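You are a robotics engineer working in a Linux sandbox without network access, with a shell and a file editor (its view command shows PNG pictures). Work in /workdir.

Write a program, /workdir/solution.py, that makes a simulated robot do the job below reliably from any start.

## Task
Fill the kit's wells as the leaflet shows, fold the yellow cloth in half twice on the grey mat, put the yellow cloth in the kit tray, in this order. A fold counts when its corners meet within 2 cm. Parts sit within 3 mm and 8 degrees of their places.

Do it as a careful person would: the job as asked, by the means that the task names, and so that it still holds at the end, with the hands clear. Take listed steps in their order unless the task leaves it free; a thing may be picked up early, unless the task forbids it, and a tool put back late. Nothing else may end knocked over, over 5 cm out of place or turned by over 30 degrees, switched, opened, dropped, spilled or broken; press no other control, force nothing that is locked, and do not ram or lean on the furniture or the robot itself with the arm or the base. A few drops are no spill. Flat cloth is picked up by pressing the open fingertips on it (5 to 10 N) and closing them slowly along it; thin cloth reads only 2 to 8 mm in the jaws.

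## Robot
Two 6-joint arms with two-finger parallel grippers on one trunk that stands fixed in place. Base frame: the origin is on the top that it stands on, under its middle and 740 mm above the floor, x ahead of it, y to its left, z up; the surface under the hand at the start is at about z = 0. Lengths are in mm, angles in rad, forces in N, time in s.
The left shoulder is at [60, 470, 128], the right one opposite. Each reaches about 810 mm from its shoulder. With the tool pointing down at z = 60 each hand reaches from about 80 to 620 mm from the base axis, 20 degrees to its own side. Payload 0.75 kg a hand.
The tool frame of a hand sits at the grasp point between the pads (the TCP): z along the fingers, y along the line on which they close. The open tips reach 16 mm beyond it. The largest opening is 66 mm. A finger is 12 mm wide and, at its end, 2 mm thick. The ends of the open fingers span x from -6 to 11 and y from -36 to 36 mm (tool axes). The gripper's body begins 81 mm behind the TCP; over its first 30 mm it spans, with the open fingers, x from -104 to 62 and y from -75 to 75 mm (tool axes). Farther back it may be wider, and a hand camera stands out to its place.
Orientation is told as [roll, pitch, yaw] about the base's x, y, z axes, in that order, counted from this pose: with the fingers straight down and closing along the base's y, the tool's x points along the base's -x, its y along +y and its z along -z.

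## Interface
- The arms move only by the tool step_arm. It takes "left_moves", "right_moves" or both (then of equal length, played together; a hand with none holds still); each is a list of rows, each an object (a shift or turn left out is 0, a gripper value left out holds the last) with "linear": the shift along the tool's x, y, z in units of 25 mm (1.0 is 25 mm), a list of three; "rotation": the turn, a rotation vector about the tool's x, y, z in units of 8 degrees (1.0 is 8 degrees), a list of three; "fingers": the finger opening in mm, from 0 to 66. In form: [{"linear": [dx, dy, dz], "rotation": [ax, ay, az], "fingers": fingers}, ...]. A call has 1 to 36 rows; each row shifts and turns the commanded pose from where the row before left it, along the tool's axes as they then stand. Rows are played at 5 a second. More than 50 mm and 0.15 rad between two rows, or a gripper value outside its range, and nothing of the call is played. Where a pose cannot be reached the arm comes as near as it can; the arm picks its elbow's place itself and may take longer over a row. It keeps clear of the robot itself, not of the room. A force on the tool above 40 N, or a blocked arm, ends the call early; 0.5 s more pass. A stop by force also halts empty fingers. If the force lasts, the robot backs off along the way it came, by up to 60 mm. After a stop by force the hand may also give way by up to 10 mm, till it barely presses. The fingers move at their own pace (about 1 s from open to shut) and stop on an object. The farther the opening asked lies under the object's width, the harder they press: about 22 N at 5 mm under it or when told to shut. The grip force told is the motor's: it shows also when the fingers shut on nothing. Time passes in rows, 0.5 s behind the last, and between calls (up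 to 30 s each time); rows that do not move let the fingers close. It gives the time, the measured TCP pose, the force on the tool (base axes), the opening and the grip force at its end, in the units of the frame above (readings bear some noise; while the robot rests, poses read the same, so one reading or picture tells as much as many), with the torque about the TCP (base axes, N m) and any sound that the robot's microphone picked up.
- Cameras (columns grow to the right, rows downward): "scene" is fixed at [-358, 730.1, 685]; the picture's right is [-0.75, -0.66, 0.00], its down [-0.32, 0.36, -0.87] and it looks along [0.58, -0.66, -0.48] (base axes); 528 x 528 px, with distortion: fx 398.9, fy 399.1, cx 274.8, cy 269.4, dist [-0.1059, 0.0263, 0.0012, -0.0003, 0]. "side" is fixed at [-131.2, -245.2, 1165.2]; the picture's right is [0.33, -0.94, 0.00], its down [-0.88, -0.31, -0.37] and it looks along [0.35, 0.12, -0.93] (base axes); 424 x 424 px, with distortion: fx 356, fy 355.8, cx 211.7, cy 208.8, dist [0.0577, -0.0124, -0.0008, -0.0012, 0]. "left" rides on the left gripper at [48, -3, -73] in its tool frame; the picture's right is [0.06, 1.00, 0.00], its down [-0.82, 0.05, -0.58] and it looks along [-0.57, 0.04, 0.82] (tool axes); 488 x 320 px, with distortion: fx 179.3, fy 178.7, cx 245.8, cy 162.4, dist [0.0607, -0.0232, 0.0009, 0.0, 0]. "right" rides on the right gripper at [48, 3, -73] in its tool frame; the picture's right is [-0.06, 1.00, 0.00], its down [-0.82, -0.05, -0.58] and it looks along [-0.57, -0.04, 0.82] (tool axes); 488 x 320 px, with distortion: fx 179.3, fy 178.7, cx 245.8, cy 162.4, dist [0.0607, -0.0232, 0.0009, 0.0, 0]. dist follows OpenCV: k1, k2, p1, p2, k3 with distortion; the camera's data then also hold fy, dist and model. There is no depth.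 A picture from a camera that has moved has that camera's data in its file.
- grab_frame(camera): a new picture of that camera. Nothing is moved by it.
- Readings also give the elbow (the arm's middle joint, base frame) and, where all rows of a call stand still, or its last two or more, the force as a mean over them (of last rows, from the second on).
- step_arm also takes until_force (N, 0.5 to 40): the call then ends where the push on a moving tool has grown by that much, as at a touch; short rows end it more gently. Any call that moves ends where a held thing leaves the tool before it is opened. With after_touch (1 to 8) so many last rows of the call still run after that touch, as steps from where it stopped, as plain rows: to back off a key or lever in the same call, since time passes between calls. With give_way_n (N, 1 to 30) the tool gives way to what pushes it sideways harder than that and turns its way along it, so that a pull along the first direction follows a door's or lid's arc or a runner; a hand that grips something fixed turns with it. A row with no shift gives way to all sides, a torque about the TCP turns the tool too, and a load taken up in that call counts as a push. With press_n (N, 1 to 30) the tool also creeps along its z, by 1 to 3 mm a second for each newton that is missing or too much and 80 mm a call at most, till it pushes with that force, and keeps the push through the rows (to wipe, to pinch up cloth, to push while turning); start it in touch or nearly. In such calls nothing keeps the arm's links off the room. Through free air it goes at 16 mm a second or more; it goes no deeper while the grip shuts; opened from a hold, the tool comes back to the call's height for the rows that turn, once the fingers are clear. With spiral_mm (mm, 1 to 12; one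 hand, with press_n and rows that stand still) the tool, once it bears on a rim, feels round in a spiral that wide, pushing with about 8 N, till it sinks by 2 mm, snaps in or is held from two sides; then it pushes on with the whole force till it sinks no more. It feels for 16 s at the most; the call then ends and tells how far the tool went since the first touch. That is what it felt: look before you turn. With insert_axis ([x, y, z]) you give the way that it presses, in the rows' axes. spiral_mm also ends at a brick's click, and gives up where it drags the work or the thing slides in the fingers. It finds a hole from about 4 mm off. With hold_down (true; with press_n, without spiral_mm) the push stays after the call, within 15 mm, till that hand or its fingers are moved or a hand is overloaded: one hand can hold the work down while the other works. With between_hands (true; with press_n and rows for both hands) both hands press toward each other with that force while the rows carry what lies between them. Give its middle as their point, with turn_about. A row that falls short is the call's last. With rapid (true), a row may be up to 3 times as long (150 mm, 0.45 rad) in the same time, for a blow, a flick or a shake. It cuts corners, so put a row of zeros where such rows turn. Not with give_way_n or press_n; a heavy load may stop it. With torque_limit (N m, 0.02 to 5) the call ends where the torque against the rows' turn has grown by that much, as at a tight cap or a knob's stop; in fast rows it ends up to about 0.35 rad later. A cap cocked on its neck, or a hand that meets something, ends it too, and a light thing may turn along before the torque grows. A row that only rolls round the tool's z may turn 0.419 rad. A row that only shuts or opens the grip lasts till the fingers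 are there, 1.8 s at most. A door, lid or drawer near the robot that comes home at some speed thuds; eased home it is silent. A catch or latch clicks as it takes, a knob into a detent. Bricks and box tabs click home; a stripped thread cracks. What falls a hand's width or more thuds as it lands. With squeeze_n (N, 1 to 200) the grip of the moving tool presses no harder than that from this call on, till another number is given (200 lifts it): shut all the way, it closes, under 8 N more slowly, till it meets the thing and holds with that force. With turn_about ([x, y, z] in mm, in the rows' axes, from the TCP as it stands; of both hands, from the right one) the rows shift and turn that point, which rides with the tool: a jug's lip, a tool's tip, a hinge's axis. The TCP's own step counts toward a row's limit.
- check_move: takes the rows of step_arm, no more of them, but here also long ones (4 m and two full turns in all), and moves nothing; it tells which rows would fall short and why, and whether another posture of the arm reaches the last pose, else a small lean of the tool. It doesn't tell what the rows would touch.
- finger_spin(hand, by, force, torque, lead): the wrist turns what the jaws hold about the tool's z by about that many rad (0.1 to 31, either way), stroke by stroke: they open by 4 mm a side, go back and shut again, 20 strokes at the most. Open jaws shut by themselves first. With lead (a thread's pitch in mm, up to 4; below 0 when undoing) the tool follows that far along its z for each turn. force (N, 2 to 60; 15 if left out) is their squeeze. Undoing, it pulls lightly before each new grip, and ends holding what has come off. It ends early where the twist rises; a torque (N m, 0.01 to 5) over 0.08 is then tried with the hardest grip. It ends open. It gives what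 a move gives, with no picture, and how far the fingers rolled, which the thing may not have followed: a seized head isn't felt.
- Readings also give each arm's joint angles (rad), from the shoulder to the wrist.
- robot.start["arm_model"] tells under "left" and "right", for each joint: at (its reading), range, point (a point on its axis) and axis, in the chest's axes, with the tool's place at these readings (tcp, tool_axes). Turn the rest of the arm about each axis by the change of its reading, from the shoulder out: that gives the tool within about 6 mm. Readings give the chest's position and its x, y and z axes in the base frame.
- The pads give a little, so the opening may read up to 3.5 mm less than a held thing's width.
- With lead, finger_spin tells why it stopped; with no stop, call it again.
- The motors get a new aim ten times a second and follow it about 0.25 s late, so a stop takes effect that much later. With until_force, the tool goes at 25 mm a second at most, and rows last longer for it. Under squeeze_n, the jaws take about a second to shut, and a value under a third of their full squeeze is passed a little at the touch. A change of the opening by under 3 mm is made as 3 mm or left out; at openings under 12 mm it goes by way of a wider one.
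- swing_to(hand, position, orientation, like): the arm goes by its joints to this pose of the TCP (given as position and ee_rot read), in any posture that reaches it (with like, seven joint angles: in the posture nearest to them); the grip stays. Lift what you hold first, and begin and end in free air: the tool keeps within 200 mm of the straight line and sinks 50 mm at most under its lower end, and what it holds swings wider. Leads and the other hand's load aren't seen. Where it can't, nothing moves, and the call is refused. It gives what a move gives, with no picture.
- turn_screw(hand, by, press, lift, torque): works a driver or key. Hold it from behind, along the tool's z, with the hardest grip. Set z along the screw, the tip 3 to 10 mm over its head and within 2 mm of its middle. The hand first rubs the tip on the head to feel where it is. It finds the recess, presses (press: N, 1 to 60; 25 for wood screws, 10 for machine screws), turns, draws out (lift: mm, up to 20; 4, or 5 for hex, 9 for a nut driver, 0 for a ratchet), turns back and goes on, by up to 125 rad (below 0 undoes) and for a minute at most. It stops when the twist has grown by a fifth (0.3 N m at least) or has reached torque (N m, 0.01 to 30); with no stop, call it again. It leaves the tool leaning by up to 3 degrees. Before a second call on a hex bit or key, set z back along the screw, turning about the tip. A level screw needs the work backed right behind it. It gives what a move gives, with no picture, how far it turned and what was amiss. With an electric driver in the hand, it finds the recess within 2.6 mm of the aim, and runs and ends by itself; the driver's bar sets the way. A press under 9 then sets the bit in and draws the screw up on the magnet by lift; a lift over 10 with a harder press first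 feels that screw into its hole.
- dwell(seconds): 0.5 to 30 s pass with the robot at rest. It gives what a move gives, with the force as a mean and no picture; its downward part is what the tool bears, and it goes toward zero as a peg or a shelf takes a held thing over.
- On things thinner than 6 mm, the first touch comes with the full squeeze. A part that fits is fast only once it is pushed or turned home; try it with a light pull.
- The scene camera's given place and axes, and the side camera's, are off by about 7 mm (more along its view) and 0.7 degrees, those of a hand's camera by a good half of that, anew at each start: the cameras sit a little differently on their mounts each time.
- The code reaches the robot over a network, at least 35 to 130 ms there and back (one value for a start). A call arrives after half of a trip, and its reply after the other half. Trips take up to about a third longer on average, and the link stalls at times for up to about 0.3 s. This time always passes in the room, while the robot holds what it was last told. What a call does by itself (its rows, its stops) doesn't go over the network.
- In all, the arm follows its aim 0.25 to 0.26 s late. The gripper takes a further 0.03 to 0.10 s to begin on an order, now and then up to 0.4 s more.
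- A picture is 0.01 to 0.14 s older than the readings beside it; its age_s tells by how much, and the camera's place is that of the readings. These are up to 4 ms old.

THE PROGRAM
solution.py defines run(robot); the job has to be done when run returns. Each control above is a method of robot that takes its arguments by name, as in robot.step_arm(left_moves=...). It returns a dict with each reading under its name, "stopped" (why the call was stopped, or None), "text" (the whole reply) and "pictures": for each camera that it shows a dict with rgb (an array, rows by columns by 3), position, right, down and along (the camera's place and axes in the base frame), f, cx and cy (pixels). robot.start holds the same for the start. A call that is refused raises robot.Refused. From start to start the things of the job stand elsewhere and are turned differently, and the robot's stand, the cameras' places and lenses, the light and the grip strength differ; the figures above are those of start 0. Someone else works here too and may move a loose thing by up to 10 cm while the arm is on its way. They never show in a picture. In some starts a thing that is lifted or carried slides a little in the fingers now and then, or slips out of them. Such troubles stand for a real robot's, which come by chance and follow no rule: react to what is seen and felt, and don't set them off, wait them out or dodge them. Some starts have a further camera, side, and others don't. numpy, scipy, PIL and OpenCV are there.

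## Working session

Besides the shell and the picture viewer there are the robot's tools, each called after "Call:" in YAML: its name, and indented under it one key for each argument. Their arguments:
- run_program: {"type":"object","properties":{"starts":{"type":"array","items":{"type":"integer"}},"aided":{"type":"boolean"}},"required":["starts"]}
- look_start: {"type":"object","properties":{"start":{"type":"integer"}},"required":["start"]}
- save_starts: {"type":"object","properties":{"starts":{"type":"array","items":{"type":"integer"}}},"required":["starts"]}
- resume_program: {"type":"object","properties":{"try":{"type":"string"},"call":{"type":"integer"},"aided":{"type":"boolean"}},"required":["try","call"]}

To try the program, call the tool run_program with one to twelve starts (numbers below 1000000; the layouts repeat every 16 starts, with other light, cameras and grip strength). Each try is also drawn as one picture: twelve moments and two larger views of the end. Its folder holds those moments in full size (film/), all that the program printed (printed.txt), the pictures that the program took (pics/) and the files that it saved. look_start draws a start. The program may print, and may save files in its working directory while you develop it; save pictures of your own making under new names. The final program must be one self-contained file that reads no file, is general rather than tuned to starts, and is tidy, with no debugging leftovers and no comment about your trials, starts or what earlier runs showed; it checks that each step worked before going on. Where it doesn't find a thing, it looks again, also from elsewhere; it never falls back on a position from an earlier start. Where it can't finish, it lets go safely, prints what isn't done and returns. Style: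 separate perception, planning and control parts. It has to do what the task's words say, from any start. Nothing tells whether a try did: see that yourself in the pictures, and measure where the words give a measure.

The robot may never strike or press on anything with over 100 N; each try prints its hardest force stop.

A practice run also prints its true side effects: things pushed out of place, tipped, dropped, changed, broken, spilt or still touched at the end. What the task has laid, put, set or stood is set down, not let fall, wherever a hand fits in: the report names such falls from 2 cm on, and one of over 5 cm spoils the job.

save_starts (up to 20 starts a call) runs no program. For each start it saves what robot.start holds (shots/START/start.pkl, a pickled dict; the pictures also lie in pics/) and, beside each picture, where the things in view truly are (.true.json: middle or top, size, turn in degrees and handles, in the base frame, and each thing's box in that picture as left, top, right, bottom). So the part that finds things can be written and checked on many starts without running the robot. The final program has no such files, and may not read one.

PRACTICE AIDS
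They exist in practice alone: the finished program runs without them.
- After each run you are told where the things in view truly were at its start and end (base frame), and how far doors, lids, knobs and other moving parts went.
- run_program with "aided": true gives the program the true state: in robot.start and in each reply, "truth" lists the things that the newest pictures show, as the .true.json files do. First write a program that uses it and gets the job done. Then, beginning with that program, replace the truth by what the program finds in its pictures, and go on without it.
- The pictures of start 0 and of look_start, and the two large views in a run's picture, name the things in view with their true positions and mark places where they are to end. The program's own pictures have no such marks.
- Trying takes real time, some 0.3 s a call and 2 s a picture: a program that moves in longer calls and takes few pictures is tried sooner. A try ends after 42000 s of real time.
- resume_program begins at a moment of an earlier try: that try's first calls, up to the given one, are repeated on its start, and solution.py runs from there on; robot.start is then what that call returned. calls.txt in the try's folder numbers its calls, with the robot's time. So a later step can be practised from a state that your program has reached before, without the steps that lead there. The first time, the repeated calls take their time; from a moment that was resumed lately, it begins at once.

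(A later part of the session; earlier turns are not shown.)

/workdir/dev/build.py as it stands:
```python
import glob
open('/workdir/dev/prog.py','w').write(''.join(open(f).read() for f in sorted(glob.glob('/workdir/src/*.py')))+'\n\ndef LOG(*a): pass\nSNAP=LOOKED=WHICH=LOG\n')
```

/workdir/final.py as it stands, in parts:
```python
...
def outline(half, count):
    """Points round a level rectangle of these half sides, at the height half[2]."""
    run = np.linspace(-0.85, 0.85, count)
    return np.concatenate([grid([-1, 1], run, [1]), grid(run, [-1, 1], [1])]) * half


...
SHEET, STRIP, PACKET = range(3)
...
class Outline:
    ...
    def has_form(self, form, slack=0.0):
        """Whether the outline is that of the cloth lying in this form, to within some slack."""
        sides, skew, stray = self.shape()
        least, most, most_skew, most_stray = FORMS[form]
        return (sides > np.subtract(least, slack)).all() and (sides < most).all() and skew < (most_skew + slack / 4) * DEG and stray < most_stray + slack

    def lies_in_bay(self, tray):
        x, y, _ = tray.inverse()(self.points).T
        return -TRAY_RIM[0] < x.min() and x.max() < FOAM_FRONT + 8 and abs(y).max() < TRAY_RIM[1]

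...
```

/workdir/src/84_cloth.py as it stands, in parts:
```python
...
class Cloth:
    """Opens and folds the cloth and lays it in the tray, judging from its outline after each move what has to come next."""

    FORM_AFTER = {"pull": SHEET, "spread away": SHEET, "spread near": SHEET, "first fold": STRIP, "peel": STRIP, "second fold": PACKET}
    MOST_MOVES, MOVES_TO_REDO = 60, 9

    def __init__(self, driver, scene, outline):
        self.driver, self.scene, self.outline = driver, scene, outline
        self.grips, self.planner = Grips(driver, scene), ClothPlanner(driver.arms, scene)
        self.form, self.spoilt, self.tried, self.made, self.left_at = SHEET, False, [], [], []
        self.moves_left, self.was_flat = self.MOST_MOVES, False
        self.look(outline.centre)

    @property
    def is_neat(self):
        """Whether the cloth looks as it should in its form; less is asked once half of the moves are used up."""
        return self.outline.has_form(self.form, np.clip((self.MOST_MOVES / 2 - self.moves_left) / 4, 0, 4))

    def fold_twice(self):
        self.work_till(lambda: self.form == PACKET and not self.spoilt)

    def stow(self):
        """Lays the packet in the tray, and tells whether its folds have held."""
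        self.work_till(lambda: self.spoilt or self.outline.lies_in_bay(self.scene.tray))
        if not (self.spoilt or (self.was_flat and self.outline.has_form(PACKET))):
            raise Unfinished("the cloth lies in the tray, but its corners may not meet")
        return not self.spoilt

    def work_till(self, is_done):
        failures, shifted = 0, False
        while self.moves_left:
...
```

View /tmp/s256.png

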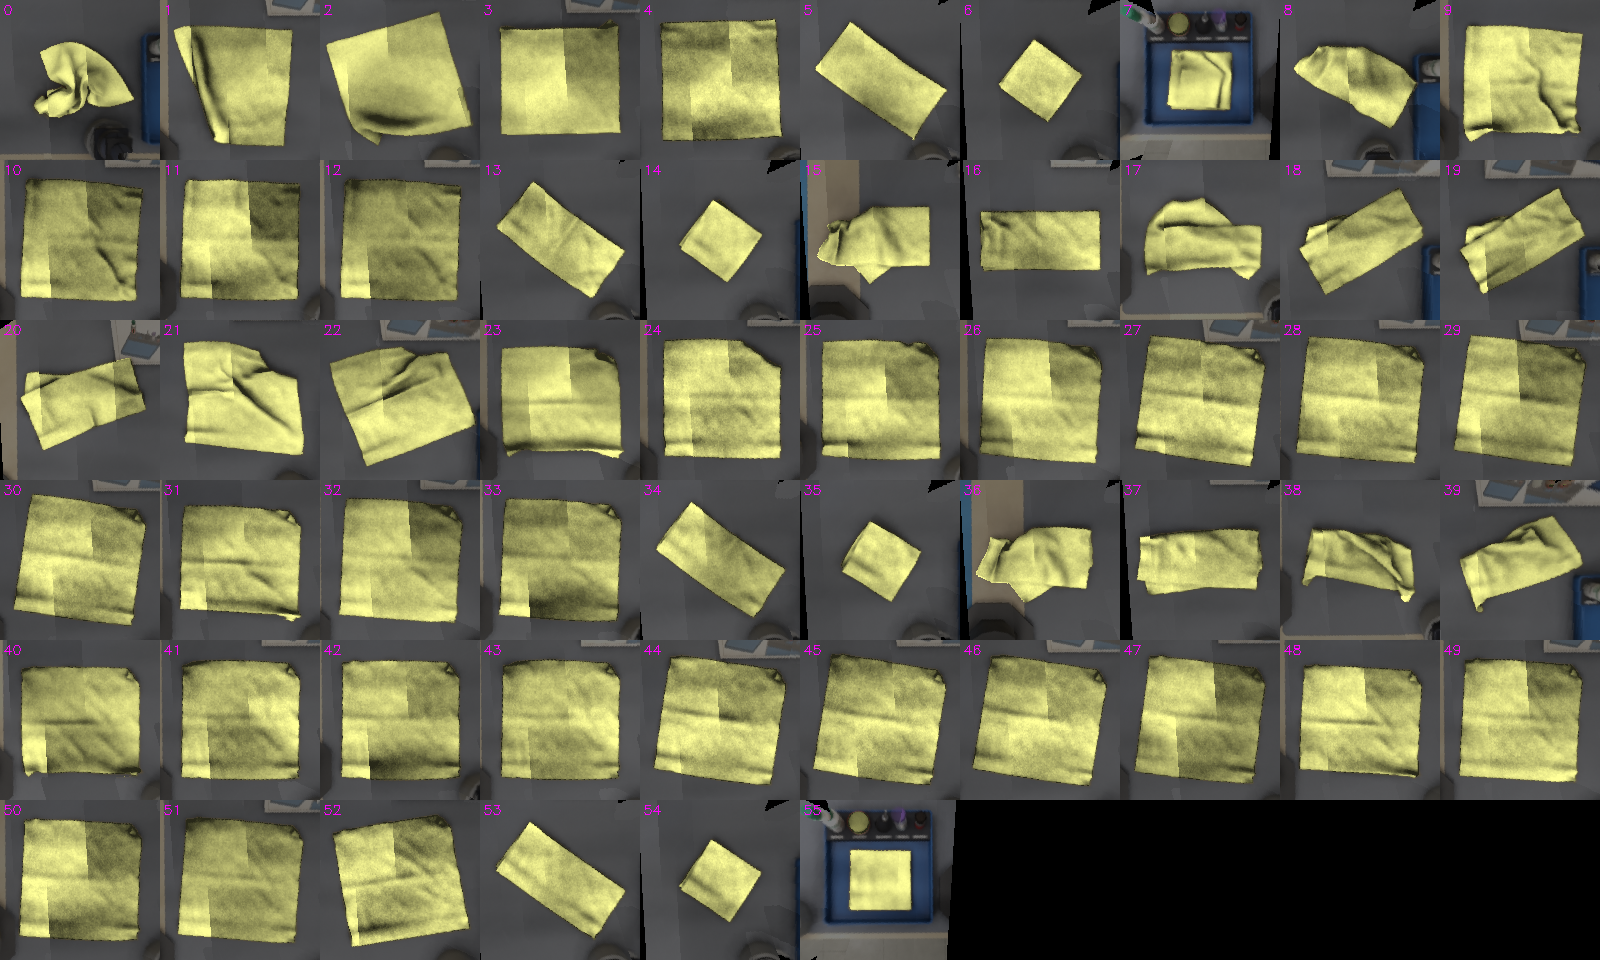

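```bash
cd /workdir; cp old/061_src/65_grips.py src/65_grips.py
python3 - <<'E'
p='src/84_cloth.py'; s=open(p).read()
old=s[s.index('    @property\n    def is_neat'):s.index('    def fold_twice')]
new='''    @property
    def is_neat(self):
        """Whether the cloth looks as it should in its form.

        Less is asked of a packet on the mat, whose loose layers fan a little, and of any form once half of the moves are used up.
        """
        is_loose = self.form == PACKET and not self.outline.lies_in_bay(self.scene.tray)
        return self.outline.has_form(self.form, np.clip((self.MOST_MOVES / 2 - self.moves_left) / 4, self.FANNING * is_loose, 4))

'''
s=s.replace(old,new).replace("    MOST_MOVES, MOVES_TO_REDO = 60, 9\n","    MOST_MOVES, MOVES_TO_REDO, FANNING = 60, 9, 3.0\n")
open(p,'w').write(s)
E
python3 dev/build.py && python3 dev/final.py && diff final.py old/final_061.py; python3 -m pyflakes final.py 2>&1 | head; cat dev/dryjob.py | head -50
```

```text
undefined []
unused []
2620 lines, longest 169
2507c2507
<     MOST_MOVES, MOVES_TO_REDO, FANNING = 60, 9, 3.0
---
>     MOST_MOVES, MOVES_TO_REDO = 60, 9
2513c2513
<         self.moves_left, self.was_flat = self.MOST_MOVES, False
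---
>         self.moves_left = self.MOST_MOVES
2518,2523c2518,2519
<         """Whether the cloth looks as it should in its form.
< 
<         Less is asked of a packet on the mat, whose loose layers fan a little, and of any form once half of the moves are used up.
<         """
<         is_loose = self.form == PACKET and not self.outline.lies_in_bay(self.scene.tray)
<         return self.outline.has_form(self.form, np.clip((self.MOST_MOVES / 2 - self.moves_left) / 4, self.FANNING * is_loose, 4))
---
>         """Whether the cloth looks as it should in its form; less is asked once half of the moves are used up."""
>         return self.outline.has_form(self.form, np.clip((self.MOST_MOVES / 2 - self.moves_left) / 4, 0, 4))
2531c2527
<         if not (self.spoilt or (self.was_flat and self.outline.has_form(PACKET))):
---
>         if not (self.spoilt or self.is_neat):
2563,2564d2558
<         if move.kind == "first fold":
<             self.was_flat = self.outline.has_form(SHEET)
python3.13: No module named pyflakes
"""dryjob.py START: solution.py under its harness on the mock, with made-up outlines"""
import sys,os,json,glob; sys.path.insert(0,'/workdir/dev')
N=int(sys.argv[1]); os.makedirs(f'/tmp/dry_start{N}',exist_ok=True); os.chdir(f'/tmp/dry_start{N}')
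from mock import *
k=N%16; arms,sc=pickle.load(open('/workdir/dev/scenes.pkl','rb'))[2]; sc.parts={p:sc.tray*p.well for p in PARTS}; sc.seated=list(PARTS)
start=pickle.load(open(f'/workdir/shots/2/start.pkl','rb'))
start['truth']=[t for f in glob.glob(f'/workdir/shots/2/pics/*.true.json') for t in (lambda j: j if isinstance(j,list) else j.get('things',j.get('truth')))(json.load(open(f)))]
sq=ClothPlanner(arms,sc).square; flat=outline_of(sq*Pose([-25,-20,0])*placed(0,0,.3),148,148)
strip=outline_of(STRIP_PLACES[0]*Pose(-54*X),74,148); packet=outline_of(PACKET_PLACES[0]*Pose(-60*X),72,74)
heap=outline_of(sq*Pose([-75,-70,0]),70,70); after=dict(pull=flat,peel=outline_of(placed(297,304,80*DEG),148,76),shift=outline_of(placed(230,140,64*DEG),148,76),smooth=outline_of(gate_of(sc)*Pose([-115,-10,0]),74,74),stow=outline_of(sc.tray*Pose(-32*X),74,74)); after.update({'first fold':strip,'second fold':packet})
def survey(d):
    for n,h in d.hands.items(): h.arm=d.arms[n]=arms[n]
    d.move(PARKS); return sc,heap
last=[heap]; make0=Cloth.make
def make(c,m): make0(c,m); last[0]=after.get(m.kind,flat)
Cloth.make=make; P.survey=survey; Kit.fill=Kit.check_tray=lambda k: None; P.Outline=lambda *a: copy.copy(last[0])
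g={}; exec(open('/workdir/solution.py').read(),g); g['run'](Mock(start))
print(''.join(l[:170].rstrip()+'\n' for l in open('log.txt') if not any(w in l for w in ('touch','PULL','pinched'))))
```

```bash
cd /workdir; sed -e "s#^g={}; exec.*#P.run(Mock(start))#" -e '/^print(/d' dev/dryjob.py > /tmp/dryfinal.py; time python3 /tmp/dryfinal.py 262 2>&1 | tail -8 | cut -c1-200; python3 -c "import ast;ast.parse(open('final.py').read())"
```

```text
Done: the wells are filled, and the cloth is folded twice and lies in the tray.
real	0m4.634s
user	0m4.714s
sys	0m0.107s
```

```bash
cd /workdir; cp final.py solution.py; cp final.py old/final_065.py; rm -rf old/065_src; cp -r src old/065_src; df -h /workdir | tail -1; free -m | head -2; pgrep -fa python | head
```

```text
/dev/vda        252G  8.2G   73G  11% /
               total        used        free      shared  buff/cache   available
Mem:            3984         380        3106          13         735        3604
```

Call:
run_program:
  starts: [262,263,264,265,266,267,268,269,270,271,272,273]

```text
start 262: the program ran to its end; ended at 773 s after 505 calls; force stops 0; side effects: none; picture: runs/065_start262/film.png
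truly, at the start (base frame, mm): swab tube middle [247.0, -26.0, 42.0], turned 55.0 degrees; air blower middle [333.0, -232.0, 49.0], turned -8.0 degrees; dust brush middle [361.0, -5.0, 35.0], turned 151.0 degrees; spray bottle middle [268.0, -422.0, 51.0], turned -173.0 degrees; putty jar middle [376.0, -393.0, 23.0], turned -88.0 degrees; yellow cloth middle [208.0, 52.0, 21.0], its own corners [[151.0, 126.0, 6.0], [201.0, 50.0, 1.0], [159.0, 36.0, 39.0], [279.0, 141.0, 1.0]], 26% lying open; grey mat top [272.0, -70.0, 0.0], turned -90.0 degrees; kit tray top [93.0, -220.0, 4.0], turned -90.0 degrees; kit tray middle [125.0, -220.0, 15.0], turned -90.0 degrees; scrap tray middle [237.0, 685.0, 12.0], turned -90.0 degrees; leaflet middle [526.0, -70.0, 133.0], turned -90.0 degrees; leaflet middle [436.0, 860.0, 133.0], turned -90.0 degrees
truly, at the end (base frame, mm): swab tube middle [226.0, -278.0, 46.0], turned 41.0 degrees; air blower middle [225.0, -230.0, 53.0], turned 7.0 degrees; dust brush middle [226.0, -318.0, 39.0], turned 122.0 degrees; spray bottle middle [225.0, -122.0, 55.0], turned -128.0 degrees; putty jar middle [226.0, -175.0, 27.0], turned -42.0 degrees; yellow cloth middle [93.0, -222.0, 8.0], its own corners [[27.0, -152.0, 18.0], [25.0, -153.0, 5.0], [27.0, -149.0, 7.0], [27.0, -151.0, 18.0]], 26% lying open; grey mat top [272.0, -70.0, 0.0], turned -90.0 degrees; kit tray top [93.0, -220.0, 4.0], turned -90.0 degrees; kit tray middle [125.0, -220.0, 15.0], turned -90.0 degrees; scrap tray middle [237.0, 685.0, 12.0], turned -90.0 degrees; new charging board middle [107.0, 700.0, 15.0], turned -90.0 degrees; parts board middle [107.0, 700.0, 7.0], turned -90.0 degrees; leaflet middle [526.0, -70.0, 133.0], turned -90.0 degrees
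Done: the wells are filled, and the cloth is folded twice and lies in the tray.

start 263: the program ran to its end; ended at 435 s after 288 calls; force stops 0; side effects: none; picture: runs/065_start263/film.png
truly, at the start (base frame, mm): swab tube middle [296.0, -67.0, 42.0], turned -47.0 degrees; air blower middle [362.0, -46.0, 49.0], turned -31.0 degrees; dust brush middle [352.0, -259.0, 35.0], turned -70.0 degrees; spray bottle middle [447.0, -370.0, 51.0], turned 78.0 degrees; putty jar middle [334.0, -174.0, 23.0], turned 36.0 degrees; yellow cloth middle [201.0, 108.0, 19.0], its own corners [[154.0, 202.0, 27.0], [191.0, 116.0, 1.0], [152.0, 33.0, 15.0], [283.0, 182.0, 1.0]], 31% lying open; grey mat top [272.0, -70.0, 0.0], turned -90.0 degrees; kit tray top [93.0, -220.0, 4.0], turned -90.0 degrees; leaflet middle [526.0, -93.0, 133.0], turned -90.0 degrees; kit tray middle [125.0, -220.0, 15.0], turned -90.0 degrees
truly, at the end (base frame, mm): swab tube middle [226.0, -278.0, 46.0], turned -60.0 degrees; air blower middle [225.0, -231.0, 53.0], turned -29.0 degrees; dust brush middle [226.0, -320.0, 39.0], turned -70.0 degrees; spray bottle middle [226.0, -121.0, 55.0], turned 123.0 degrees; putty jar middle [227.0, -174.0, 27.0], turned 50.0 degrees; yellow cloth middle [90.0, -222.0, 7.0], its own corners [[21.0, -150.0, 13.0], [21.0, -154.0, 5.0], [22.0, -153.0, 7.0], [22.0, -148.0, 12.0]], 27% lying open; grey mat top [272.0, -70.0, 0.0], turned -90.0 degrees; kit tray top [93.0, -220.0, 4.0], turned -90.0 degrees; kit tray middle [125.0, -220.0, 15.0], turned -90.0 degrees; scrap tray middle [237.0, 685.0, 12.0], turned -90.0 degrees; new charging board middle [107.0, 700.0, 15.0], turned -90.0 degrees; parts board middle [107.0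, 700.0, 7.0], turned -90.0 degrees; leaflet middle [526.0, -93.0, 133.0], turned -90.0 degrees
Done: the wells are filled, and the cloth is folded twice and lies in the tray.

start 264: the program ran to its end; ended at 1943 s after 1279 calls; force stops 0; side effects: none; picture: runs/065_start264/film.png
truly, at the start (base frame, mm): swab tube middle [286.0, -36.0, 42.0], turned 13.0 degrees; air blower middle [366.0, -389.0, 49.0], turned -4.0 degrees; dust brush middle [224.0, -36.0, 35.0], turned 114.0 degrees; spray bottle middle [278.0, -337.0, 51.0], turned 105.0 degrees; putty jar middle [311.0, -190.0, 23.0], turned 74.0 degrees; yellow cloth middle [176.0, 66.0, 20.0], its own corners [[96.0, 117.0, 1.0], [166.0, 70.0, 1.0], [130.0, 17.0, 16.0], [233.0, 173.0, 1.0]], 26% lying open; grey mat top [222.0, -70.0, 0.0], turned -90.0 degrees; kit tray top [43.0, -220.0, 4.0], turned -90.0 degrees; kit tray middle [75.0, -220.0, 15.0], turned -90.0 degrees; scrap tray middle [187.0, 685.0, 12.0], turned -90.0 degrees; leaflet middle [476.0, -70.0, 133.0], turned -90.0 degrees; leaflet middle [386.0, 860.0, 133.0], turned -90.0 degrees
truly, at the end (base frame, mm): swab tube middle [175.0, -276.0, 46.0], turned 13.0 degrees; air blower middle [176.0, -230.0, 53.0], turned 57.0 degrees; dust brush middle [176.0, -319.0, 39.0], turned 99.0 degrees; spray bottle middle [175.0, -122.0, 55.0], turned 152.0 degrees; putty jar middle [175.0, -175.0, 27.0], turned 90.0 degrees; yellow cloth middle [174.0, 187.0, 2.0], its own corners [[79.0, 329.0, 1.0], [25.0, 46.0, 1.0], [286.0, 36.0, 1.0], [294.0, 328.0, 1.0]], 91% lying open; grey mat top [222.0, -70.0, 0.0], turned -90.0 degrees; kit tray top [43.0, -220.0, 4.0], turned -90.0 degrees; kit tray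 middle [75.0, -220.0, 15.0], turned -90.0 degrees; leaflet middle [476.0, -70.0, 133.0], turned -90.0 degrees
Not done: fold the cloth twice, put the folded cloth in the tray.  Reason: the cloth doesn't come to lie as it should.

start 265: the program ran to its end; ended at 769 s after 516 calls; force stops 0; side effects: none; picture: runs/065_start265/film.png
truly, at the start (base frame, mm): swab tube middle [353.0, -131.0, 42.0], turned 37.0 degrees; air blower middle [362.0, -301.0, 49.0], turned -117.0 degrees; dust brush middle [324.0, -407.0, 35.0], turned 98.0 degrees; spray bottle middle [355.0, 51.0, 51.0], turned -41.0 degrees; putty jar middle [282.0, -474.0, 23.0], turned -63.0 degrees; yellow cloth middle [197.0, 106.0, 20.0], its own corners [[131.0, 180.0, 4.0], [184.0, 104.0, 1.0], [154.0, 90.0, 33.0], [279.0, 196.0, 1.0]], 25% lying open; grey mat top [272.0, -70.0, 0.0], turned -90.0 degrees; kit tray top [93.0, -220.0, 4.0], turned -90.0 degrees; scrap tray middle [237.0, 685.0, 12.0], turned -90.0 degrees; kit tray middle [125.0, -220.0, 15.0], turned -90.0 degrees; leaflet middle [511.0, -96.0, 133.0], turned -92.0 degrees; leaflet middle [436.0, 860.0, 133.0], turned -90.0 degrees
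truly, at the end (base frame, mm): swab tube middle [225.0, -278.0, 46.0], turned 37.0 degrees; air blower middle [225.0, -230.0, 53.0], turned -162.0 degrees; dust brush middle [226.0, -320.0, 39.0], turned 129.0 degrees; spray bottle middle [226.0, -122.0, 55.0], turned -41.0 degrees; putty jar middle [225.0, -175.0, 27.0], turned -4.0 degrees; yellow cloth middle [92.0, -220.0, 8.0], its own corners [[22.0, -155.0, 5.0], [48.0, -169.0, 12.0], [28.0, -149.0, 31.0], [29.0, -152.0, 31.0]], 27% lying open; grey mat top [272.0, -70.0, 0.0], turned -90.0 degrees; kit tray top [93.0, -220.0, 4.0], turned -90.0 degrees; kit tray middle [125.0, -220.0, 15.0], turned -90.0 degrees; scrap tray middle [237.0, 685.0, 12.0], turned -90.0 degrees; new charging board middle [107.0, 700.0, 15.0], turned -90.0 degrees; leaflet middle [511.0, -96.0, 133.0], turned -92.0 degrees; parts board middle [107.0, 700.0, 7.0], turned -90.0 degrees
Not done: put the folded cloth in the tray.  Reason: the cloth lies in the tray, but its corners may not meet.

start 266: the program ran to its end; ended at 485 s after 331 calls; force stops 0; side effects: none; picture: runs/065_start266/film.png
truly, at the start (base frame, mm): swab tube middle [300.0, -216.0, 42.0], turned 75.0 degrees; air blower middle [318.0, -405.0, 49.0], turned -74.0 degrees; dust brush middle [353.0, -128.0, 35.0], turned -60.0 degrees; spray bottle middle [329.0, -300.0, 51.0], turned -113.0 degrees; putty jar middle [378.0, -214.0, 23.0], turned -69.0 degrees; yellow cloth middle [139.0, 89.0, 23.0], its own corners [[79.0, 157.0, 14.0], [120.0, 85.0, 1.0], [68.0, 62.0, 7.0], [245.0, 115.0, 1.0]], 23% lying open; grey mat top [272.0, -70.0, 0.0], turned -90.0 degrees; kit tray top [93.0, -220.0, 4.0], turned -90.0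 degrees; leaflet middle [533.0, -81.0, 133.0], turned -90.0 degrees; kit tray middle [125.0, -220.0, 15.0], turned -90.0 degrees
truly, at the end (base frame, mm): swab tube middle [226.0, -278.0, 46.0], turned 75.0 degrees; air blower middle [226.0, -230.0, 53.0], turned -29.0 degrees; dust brush middle [225.0, -319.0, 39.0], turned -75.0 degrees; spray bottle middle [227.0, -120.0, 55.0], turned -83.0 degrees; putty jar middle [225.0, -175.0, 27.0], turned -55.0 degrees; yellow cloth middle [93.0, -222.0, 8.0], its own corners [[25.0, -153.0, 11.0], [25.0, -153.0, 5.0], [25.0, -149.0, 6.0], [24.0, -150.0, 10.0]], 27% lying open; grey mat top [272.0, -70.0, 0.0], turned -90.0 degrees; kit tray top [93.0, -220.0, 4.0], turned -90.0 degrees; kit tray middle [125.0, -220.0, 15.0], turned -90.0 degrees; scrap tray middle [237.0, 685.0, 12.0], turned -90.0 degrees; parts board middle [107.0, 700.0, 7.0], turned -90.0 degrees; leaflet middle [533.0, -81.0, 133.0], turned -90.0 degrees
Done: the wells are filled, and the cloth is folded twice and lies in the tray.

start 267: the program ran to its end; ended at 1684 s after 1017 calls; force stops 1, the hardest at 45 N; side effects: none; picture: runs/065_start267/film.png
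truly, at the start (base frame, mm): swab tube middle [303.0, -67.0, 42.0], turned -129.0 degrees; air blower middle [231.0, -413.0, 49.0], turned 85.0 degrees; dust brush middle [389.0, -97.0, 35.0], turned -158.0 degrees; spray bottle middle [405.0, -331.0, 51.0], turned 56.0 degrees; putty jar middle [335.0, -170.0, 23.0], turned 34.0 degrees; yellow cloth middle [151.0, 38.0, 21.0], its own corners [[81.0, 98.0, 5.0], [137.0, 35.0, 1.0], [122.0, 3.0, 45.0], [184.0, 134.0, 1.0]], 23% lying open; grey mat top [272.0, -70.0, 0.0], turned -90.0 degrees; kit tray top [93.0, -220.0, 4.0], turned -90.0 degrees; leaflet middle [526.0, -70.0, 133.0], turned -90.0 degrees; kit tray middle [125.0, -220.0, 15.0], turned -90.0 degrees
truly, at the end (base frame, mm): swab tube middle [225.0, -277.0, 46.0], turned -144.0 degrees; air blower middle [225.0, -230.0, 53.0], turned 116.0 degrees; dust brush middle [225.0, -320.0, 39.0], turned 142.0 degrees; spray bottle middle [225.0, -121.0, 55.0], turned 101.0 degrees; putty jar middle [226.0, -175.0, 27.0], turned 48.0 degrees; yellow cloth middle [91.0, -220.0, 8.0], its own corners [[19.0, -154.0, 5.0], [26.0, -161.0, 19.0], [26.0, -149.0, 22.0], [25.0, -151.0, 25.0]], 27% lying open; grey mat top [272.0, -70.0, 0.0], turned -90.0 degrees; kit tray top [93.0, -220.0, 4.0], turned -90.0 degrees; kit tray middle [125.0, -220.0, 15.0], turned -90.0 degrees; scrap tray middle [237.0, 685.0, 12.0], turned -90.0 degrees; new charging board middle [107.0, 700.0, 15.0], turned -90.0 degrees; parts board middle [107.0, 700.0, 7.0], turned -90.0 degrees; leaflet middle [526.0, -70.0, 133.0], turned -90.0 degrees
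Done: the wells are filled, and the cloth is folded twice and lies in the tray.

start 268: the program ran to its end; ended at 486 s after 315 calls; force stops 0; side effects: none; picture: runs/065_start268/film.png
truly, at the start (base frame, mm): swab tube middle [353.0, 23.0, 42.0], turned 160.0 degrees; air blower middle [311.0, -51.0, 49.0], turned -8.0 degrees; dust brush middle [331.0, -145.0, 35.0], turned 135.0 degrees; spray bottle middle [376.0, -217.0, 51.0], turned -71.0 degrees; putty jar middle [376.0, -402.0, 23.0], turned -127.0 degrees; yellow cloth middle [113.0, 116.0, 20.0], its own corners [[45.0, 178.0, 4.0], [105.0, 121.0, 1.0], [67.0, 81.0, 35.0], [168.0, 216.0, 1.0]], 27% lying open; grey mat top [272.0, -70.0, 0.0], turned -90.0 degrees; kit tray top [93.0, -220.0, 4.0], turned -90.0 degrees; leaflet middle [528.0, -72.0, 133.0], turned -91.0 degrees; kit tray middle [125.0, -220.0, 15.0], turned -90.0 degrees
truly, at the end (base frame, mm): swab tube middle [226.0, -278.0, 46.0], turned 144.0 degrees; air blower middle [225.0, -229.0, 53.0], turned -9.0 degrees; dust brush middle [225.0, -320.0, 39.0], turned 118.0 degrees; spray bottle middle [227.0, -123.0, 55.0], turned -41.0 degrees; putty jar middle [226.0, -176.0, 27.0], turned -81.0 degrees; yellow cloth middle [93.0, -222.0, 8.0], its own corners [[24.0, -154.0, 5.0], [28.0, -149.0, 9.0], [27.0, -147.0, 11.0], [28.0, -148.0, 12.0]], 27% lying open; grey mat top [272.0, -70.0, 0.0], turned -90.0 degrees; kit tray top [93.0, -220.0, 4.0], turned -90.0 degrees; kit tray middle [125.0, -220.0, 15.0], turned -90.0 degrees; scrap tray middle [237.0, 685.0, 12.0], turned -90.0 degrees; new charging board middle [107.0, 700.0, 15.0], turned -90.0 degrees; parts board middle [107.0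, 700.0, 7.0], turned -90.0 degrees; leaflet middle [528.0, -72.0, 133.0], turned -91.0 degrees
Done: the wells are filled, and the cloth is folded twice and lies in the tray.

start 269: the program ran to its end; ended at 503 s after 295 calls; force stops 0; side effects: none; picture: runs/065_start269/film.png
truly, at the start (base frame, mm): swab tube middle [338.0, 3.0, 42.0], turned 64.0 degrees; air blower middle [361.0, -377.0, 49.0], turned -96.0 degrees; dust brush middle [259.0, -16.0, 35.0], turned 178.0 degrees; spray bottle middle [315.0, -234.0, 51.0], turned -35.0 degrees; putty jar middle [324.0, -312.0, 23.0], turned 71.0 degrees; yellow cloth middle [169.0, 60.0, 20.0], its own corners [[102.0, 128.0, 1.0], [162.0, 65.0, 1.0], [119.0, 29.0, 29.0], [228.0, 160.0, 1.0]], 26% lying open; grey mat top [272.0, -70.0, 0.0], turned -90.0 degrees; kit tray top [93.0, -220.0, 4.0], turned -90.0 degrees; leaflet middle [507.0, -87.0, 133.0], turned -94.0 degrees; kit tray middle [125.0, -220.0, 15.0], turned -90.0 degrees
truly, at the end (base frame, mm): swab tube middle [182.0, -277.0, 46.0], turned 46.0 degrees; air blower middle [382.0, -364.0, 49.0], turned -90.0 degrees; dust brush middle [259.0, -16.0, 35.0], turned 178.0 degrees; spray bottle middle [315.0, -234.0, 51.0], turned -35.0 degrees; putty jar middle [295.0, -276.0, 23.0], turned 72.0 degrees; yellow cloth middle [169.0, 60.0, 20.0], its own corners [[102.0, 128.0, 1.0], [162.0, 65.0, 1.0], [119.0, 29.0, 29.0], [228.0, 160.0, 1.0]], 26% lying open; grey mat top [272.0, -70.0, 0.0], turned -90.0 degrees; kit tray top [49.0, -219.0, 4.0], turned -90.0 degrees; kit tray middle [81.0, -219.0, 15.0], turned -90.0 degrees; scrap tray middle [237.0, 685.0, 12.0], turned -90.0 degrees; leaflet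 middle [507.0, -87.0, 133.0], turned -94.0 degrees; new charging board middle [107.0, 700.0, 15.0], turned -90.0 degrees; parts board middle [107.0, 700.0, 7.0], turned -90.0 degrees
Not done: fill the wells, fold the cloth twice, put the folded cloth in the tray.  Reason: the air blower doesn't go into its well.

start 270: the program ran to its end; ended at 414 s after 279 calls; force stops 0; side effects: none; picture: runs/065_start270/film.png
truly, at the start (base frame, mm): swab tube middle [343.0, -132.0, 42.0], turned 14.0 degrees; air blower middle [367.0, -382.0, 49.0], turned 29.0 degrees; dust brush middle [375.0, -299.0, 35.0], turned 90.0 degrees; spray bottle middle [348.0, -453.0, 51.0], turned 174.0 degrees; putty jar middle [326.0, -239.0, 23.0], turned -9.0 degrees; yellow cloth middle [129.0, 65.0, 21.0], its own corners [[45.0, 128.0, 8.0], [110.0, 61.0, 1.0], [87.0, 5.0, 12.0], [231.0, 154.0, 1.0]], 30% lying open; grey mat top [272.0, -70.0, 0.0], turned -90.0 degrees; kit tray top [93.0, -220.0, 4.0], turned -90.0 degrees; scrap tray middle [237.0, 685.0, 12.0], turned -90.0 degrees; kit tray middle [125.0, -220.0, 15.0], turned -90.0 degrees; leaflet middle [436.0, 860.0, 133.0], turned -90.0 degrees; leaflet middle [519.0, -31.0, 133.0], turned -90.0 degrees
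truly, at the end (base frame, mm): swab tube middle [225.0, -278.0, 46.0], turned 14.0 degrees; air blower middle [225.0, -230.0, 53.0], turned 73.0 degrees; dust brush middle [225.0, -319.0, 39.0], turned 103.0 degrees; spray bottle middle [226.0, -121.0, 55.0], turned -127.0 degrees; putty jar middle [225.0, -175.0, 27.0], turned 6.0 degrees; yellow cloth middle [91.0, -221.0, 8.0], its own corners [[19.0, -156.0, 5.0], [25.0, -148.0, 8.0], [24.0, -149.0, 9.0], [22.0, -151.0, 10.0]], 27% lying open; grey mat top [272.0, -70.0, 0.0], turned -90.0 degrees; kit tray top [93.0, -220.0, 4.0], turned -90.0 degrees; kit tray middle [125.0, -220.0, 15.0], turned -90.0 degrees; scrap tray middle [237.0, 685.0, 12.0], turned -90.0 degrees; parts board middle [107.0, 700.0, 7.0], turned -90.0 degrees; leaflet middle [519.0, -31.0, 133.0], turned -90.0 degrees
Done: the wells are filled, and the cloth is folded twice and lies in the tray.

start 271: the program ran to its end; ended at 714 s after 464 calls; force stops 0; side effects: none; picture: runs/065_start271/film.png
truly, at the start (base frame, mm): swab tube middle [346.0, -3.0, 42.0], turned 165.0 degrees; air blower middle [340.0, -234.0, 49.0], turned 127.0 degrees; dust brush middle [308.0, -105.0, 35.0], turned -108.0 degrees; spray bottle middle [312.0, -342.0, 51.0], turned -37.0 degrees; putty jar middle [285.0, -454.0, 23.0], turned 85.0 degrees; yellow cloth middle [165.0, 88.0, 22.0], its own corners [[72.0, 122.0, 11.0], [151.0, 91.0, 1.0], [164.0, 44.0, 38.0], [205.0, 194.0, 1.0]], 26% lying open; grey mat top [272.0, -70.0, 0.0], turned -90.0 degrees; kit tray top [93.0, -220.0, 4.0], turned -90.0 degrees; kit tray middle [125.0, -220.0, 15.0], turned -90.0 degrees; scrap tray middle [237.0, 685.0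, 12.0], turned -90.0 degrees; leaflet middle [532.0, -119.0, 133.0], turned -90.0 degrees; leaflet middle [436.0, 860.0, 133.0], turned -90.0 degrees; parts board middle [107.0, 700.0, 7.0], turned -90.0 degrees
truly, at the end (base frame, mm): swab tube middle [226.0, -280.0, 46.0], turned 150.0 degrees; air blower middle [225.0, -231.0, 54.0], turned 140.0 degrees; dust brush middle [224.0, -320.0, 39.0], turned -123.0 degrees; spray bottle middle [225.0, -123.0, 55.0], turned 8.0 degrees; putty jar middle [226.0, -177.0, 27.0], turned 142.0 degrees; yellow cloth middle [90.0, -221.0, 8.0], its own corners [[20.0, -153.0, 5.0], [39.0, -169.0, 14.0], [23.0, -155.0, 29.0], [26.0, -154.0, 30.0]], 27% lying open; grey mat top [272.0, -70.0, 0.0], turned -90.0 degrees; kit tray top [93.0, -221.0, 4.0], turned -90.0 degrees; kit tray middle [125.0, -221.0, 15.0], turned -90.0 degrees; scrap tray middle [237.0, 685.0, 12.0], turned -90.0 degrees; parts board middle [107.0, 700.0, 7.0], turned -90.0 degrees; leaflet middle [532.0, -119.0, 133.0], turned -90.0 degrees
Not done: put the folded cloth in the tray.  Reason: the cloth lies in the tray, but its corners may not meet.

start 272: the program ran to its end; ended at 433 s after 288 calls; force stops 0; side effects: none; picture: runs/065_start272/film.png
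truly, at the start (base frame, mm): swab tube middle [387.0, -113.0, 42.0], turned -172.0 degrees; air blower middle [360.0, -43.0, 49.0], turned 151.0 degrees; dust brush middle [282.0, -16.0, 35.0], turned 162.0 degrees; spray bottle middle [383.0, -176.0, 51.0], turned 111.0 degrees; putty jar middle [234.0, -446.0, 23.0], turned 171.0 degrees; yellow cloth middle [123.0, 81.0, 19.0], its own corners [[64.0, 159.0, 2.0], [108.0, 85.0, 1.0], [104.0, -70.0, 18.0], [218.0, 158.0, 1.0]], 34% lying open; grey mat top [272.0, -70.0, 0.0], turned -90.0 degrees; kit tray top [93.0, -220.0, 4.0], turned -90.0 degrees; leaflet middle [526.0, -70.0, 133.0], turned -90.0 degrees; kit tray middle [125.0, -220.0, 15.0], turned -90.0 degrees
truly, at the end (base frame, mm): swab tube middle [225.0, -278.0, 46.0], turned -157.0 degrees; air blower middle [227.0, -230.0, 53.0], turned 152.0 degrees; dust brush middle [226.0, -319.0, 39.0], turned 133.0 degrees; spray bottle middle [227.0, -122.0, 55.0], turned 125.0 degrees; putty jar middle [226.0, -173.0, 27.0], turned -129.0 degrees; yellow cloth middle [91.0, -222.0, 8.0], its own corners [[21.0, -151.0, 15.0], [21.0, -156.0, 5.0], [25.0, -150.0, 8.0], [21.0, -149.0, 13.0]], 27% lying open; grey mat top [272.0, -70.0, 0.0], turned -90.0 degrees; kit tray top [93.0, -220.0, 4.0], turned -90.0 degrees; kit tray middle [125.0, -220.0, 15.0], turned -90.0 degrees; scrap tray middle [237.0, 685.0, 12.0], turned -90.0 degrees; new charging board middle [107.0, 700.0, 15.0], turned -90.0 degrees; parts board middle [107.0, 700.0, 7.0], turned -90.0 degrees; leaflet middle [526.0, -70.0, 133.0], turned -90.0 degrees
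Done: the wells are filled, and the cloth is folded twice and lies in the tray.

start 273: the program ran to its end; ended at 514 s after 321 calls; force stops 0; side effects: none; picture: runs/065_start273/film.png
truly, at the start (base frame, mm): swab tube middle [222.0, -388.0, 42.0], turned 154.0 degrees; air blower middle [341.0, -320.0, 49.0], turned 7.0 degrees; dust brush middle [396.0, -107.0, 35.0], turned -61.0 degrees; spray bottle middle [252.0, -461.0, 51.0], turned 87.0 degrees; putty jar middle [422.0, -440.0, 23.0], turned -50.0 degrees; yellow cloth middle [159.0, 97.0, 20.0], its own corners [[88.0, 152.0, 15.0], [149.0, 95.0, 1.0], [111.0, 55.0, 19.0], [198.0, 194.0, 2.0]], 26% lying open; grey mat top [272.0, -70.0, 0.0], turned -90.0 degrees; kit tray top [93.0, -220.0, 4.0], turned -90.0 degrees; kit tray middle [125.0, -220.0, 15.0], turned -90.0 degrees; scrap tray middle [237.0, 685.0, 12.0], turned -90.0 degrees; leaflet middle [436.0, 860.0, 133.0], turned -90.0 degrees; leaflet middle [526.0, -70.0, 133.0], turned -90.0 degrees; new charging board middle [107.0, 700.0, 15.0], turned -90.0 degrees; parts board middle [107.0, 700.0, 7.0], turned -90.0 degrees
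truly, at the end (base frame, mm): swab tube middle [225.0, -278.0, 46.0], turned -176.0 degrees; air blower middle [226.0, -230.0, 53.0], turned 36.0 degrees; dust brush middle [225.0, -320.0, 39.0], turned -16.0 degrees; spray bottle middle [225.0, -122.0, 55.0], turned 147.0 degrees; putty jar middle [225.0, -176.0, 27.0], turned 10.0 degrees; yellow cloth middle [94.0, -225.0, 8.0], its own corners [[25.0, -156.0, 11.0], [23.0, -161.0, 5.0], [26.0, -152.0, 6.0], [25.0, -151.0, 8.0]], 26% lying open; grey mat top [272.0, -70.0, 0.0], turned -90.0 degrees; kit tray top [93.0, -220.0, 4.0], turned -90.0 degrees; kit tray middle [125.0, -220.0, 15.0], turned -90.0 degrees; scrap tray middle [237.0, 685.0, 12.0], turned -90.0 degrees; new charging board middle [107.0, 700.0, 15.0], turned -90.0 degrees; parts board middle [107.0, 700.0, 7.0], turned -90.0 degrees; leaflet middle [526.0, -70.0, 133.0], turned -90.0 degrees
Done: the wells are filled, and the cloth is folded twice and lies in the tray.
```

Call:
save_starts:
  starts: [262,263,264,265,266,267,268,269,270,271,272,273]

```text
shots/262: start.pkl, pics/000_scene.true.json, pics/000_right.true.json, pics/000_left.true.json, pics/000_side.true.json
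shots/263: start.pkl, pics/000_scene.true.json, pics/000_right.true.json, pics/000_left.true.json, pics/000_side.true.json
shots/264: start.pkl, pics/000_scene.true.json, pics/000_right.true.json, pics/000_left.true.json, pics/000_side.true.json
shots/265: start.pkl, pics/000_scene.true.json, pics/000_right.true.json, pics/000_left.true.json, pics/000_side.true.json
shots/266: start.pkl, pics/000_scene.true.json, pics/000_right.true.json, pics/000_left.true.json, pics/000_side.true.json
shots/267: start.pkl, pics/000_scene.true.json, pics/000_right.true.json, pics/000_left.true.json, pics/000_side.true.json
shots/268: start.pkl, pics/000_scene.true.json, pics/000_right.true.json, pics/000_left.true.json, pics/000_side.true.json
shots/269: start.pkl, pics/000_scene.true.json, pics/000_right.true.json, pics/000_left.true.json, pics/000_side.true.json
shots/270: start.pkl, pics/000_scene.true.json, pics/000_right.true.json, pics/000_left.true.json, pics/000_side.true.json
shots/271: start.pkl, pics/000_scene.true.json, pics/000_right.true.json, pics/000_left.true.json, pics/000_side.true.json
shots/272: start.pkl, pics/000_scene.true.json, pics/000_right.true.json, pics/000_left.true.json, pics/000_side.true.json
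shots/273: start.pkl, pics/000_scene.true.json, pics/000_right.true.json, pics/000_left.true.json, pics/000_side.true.json
```

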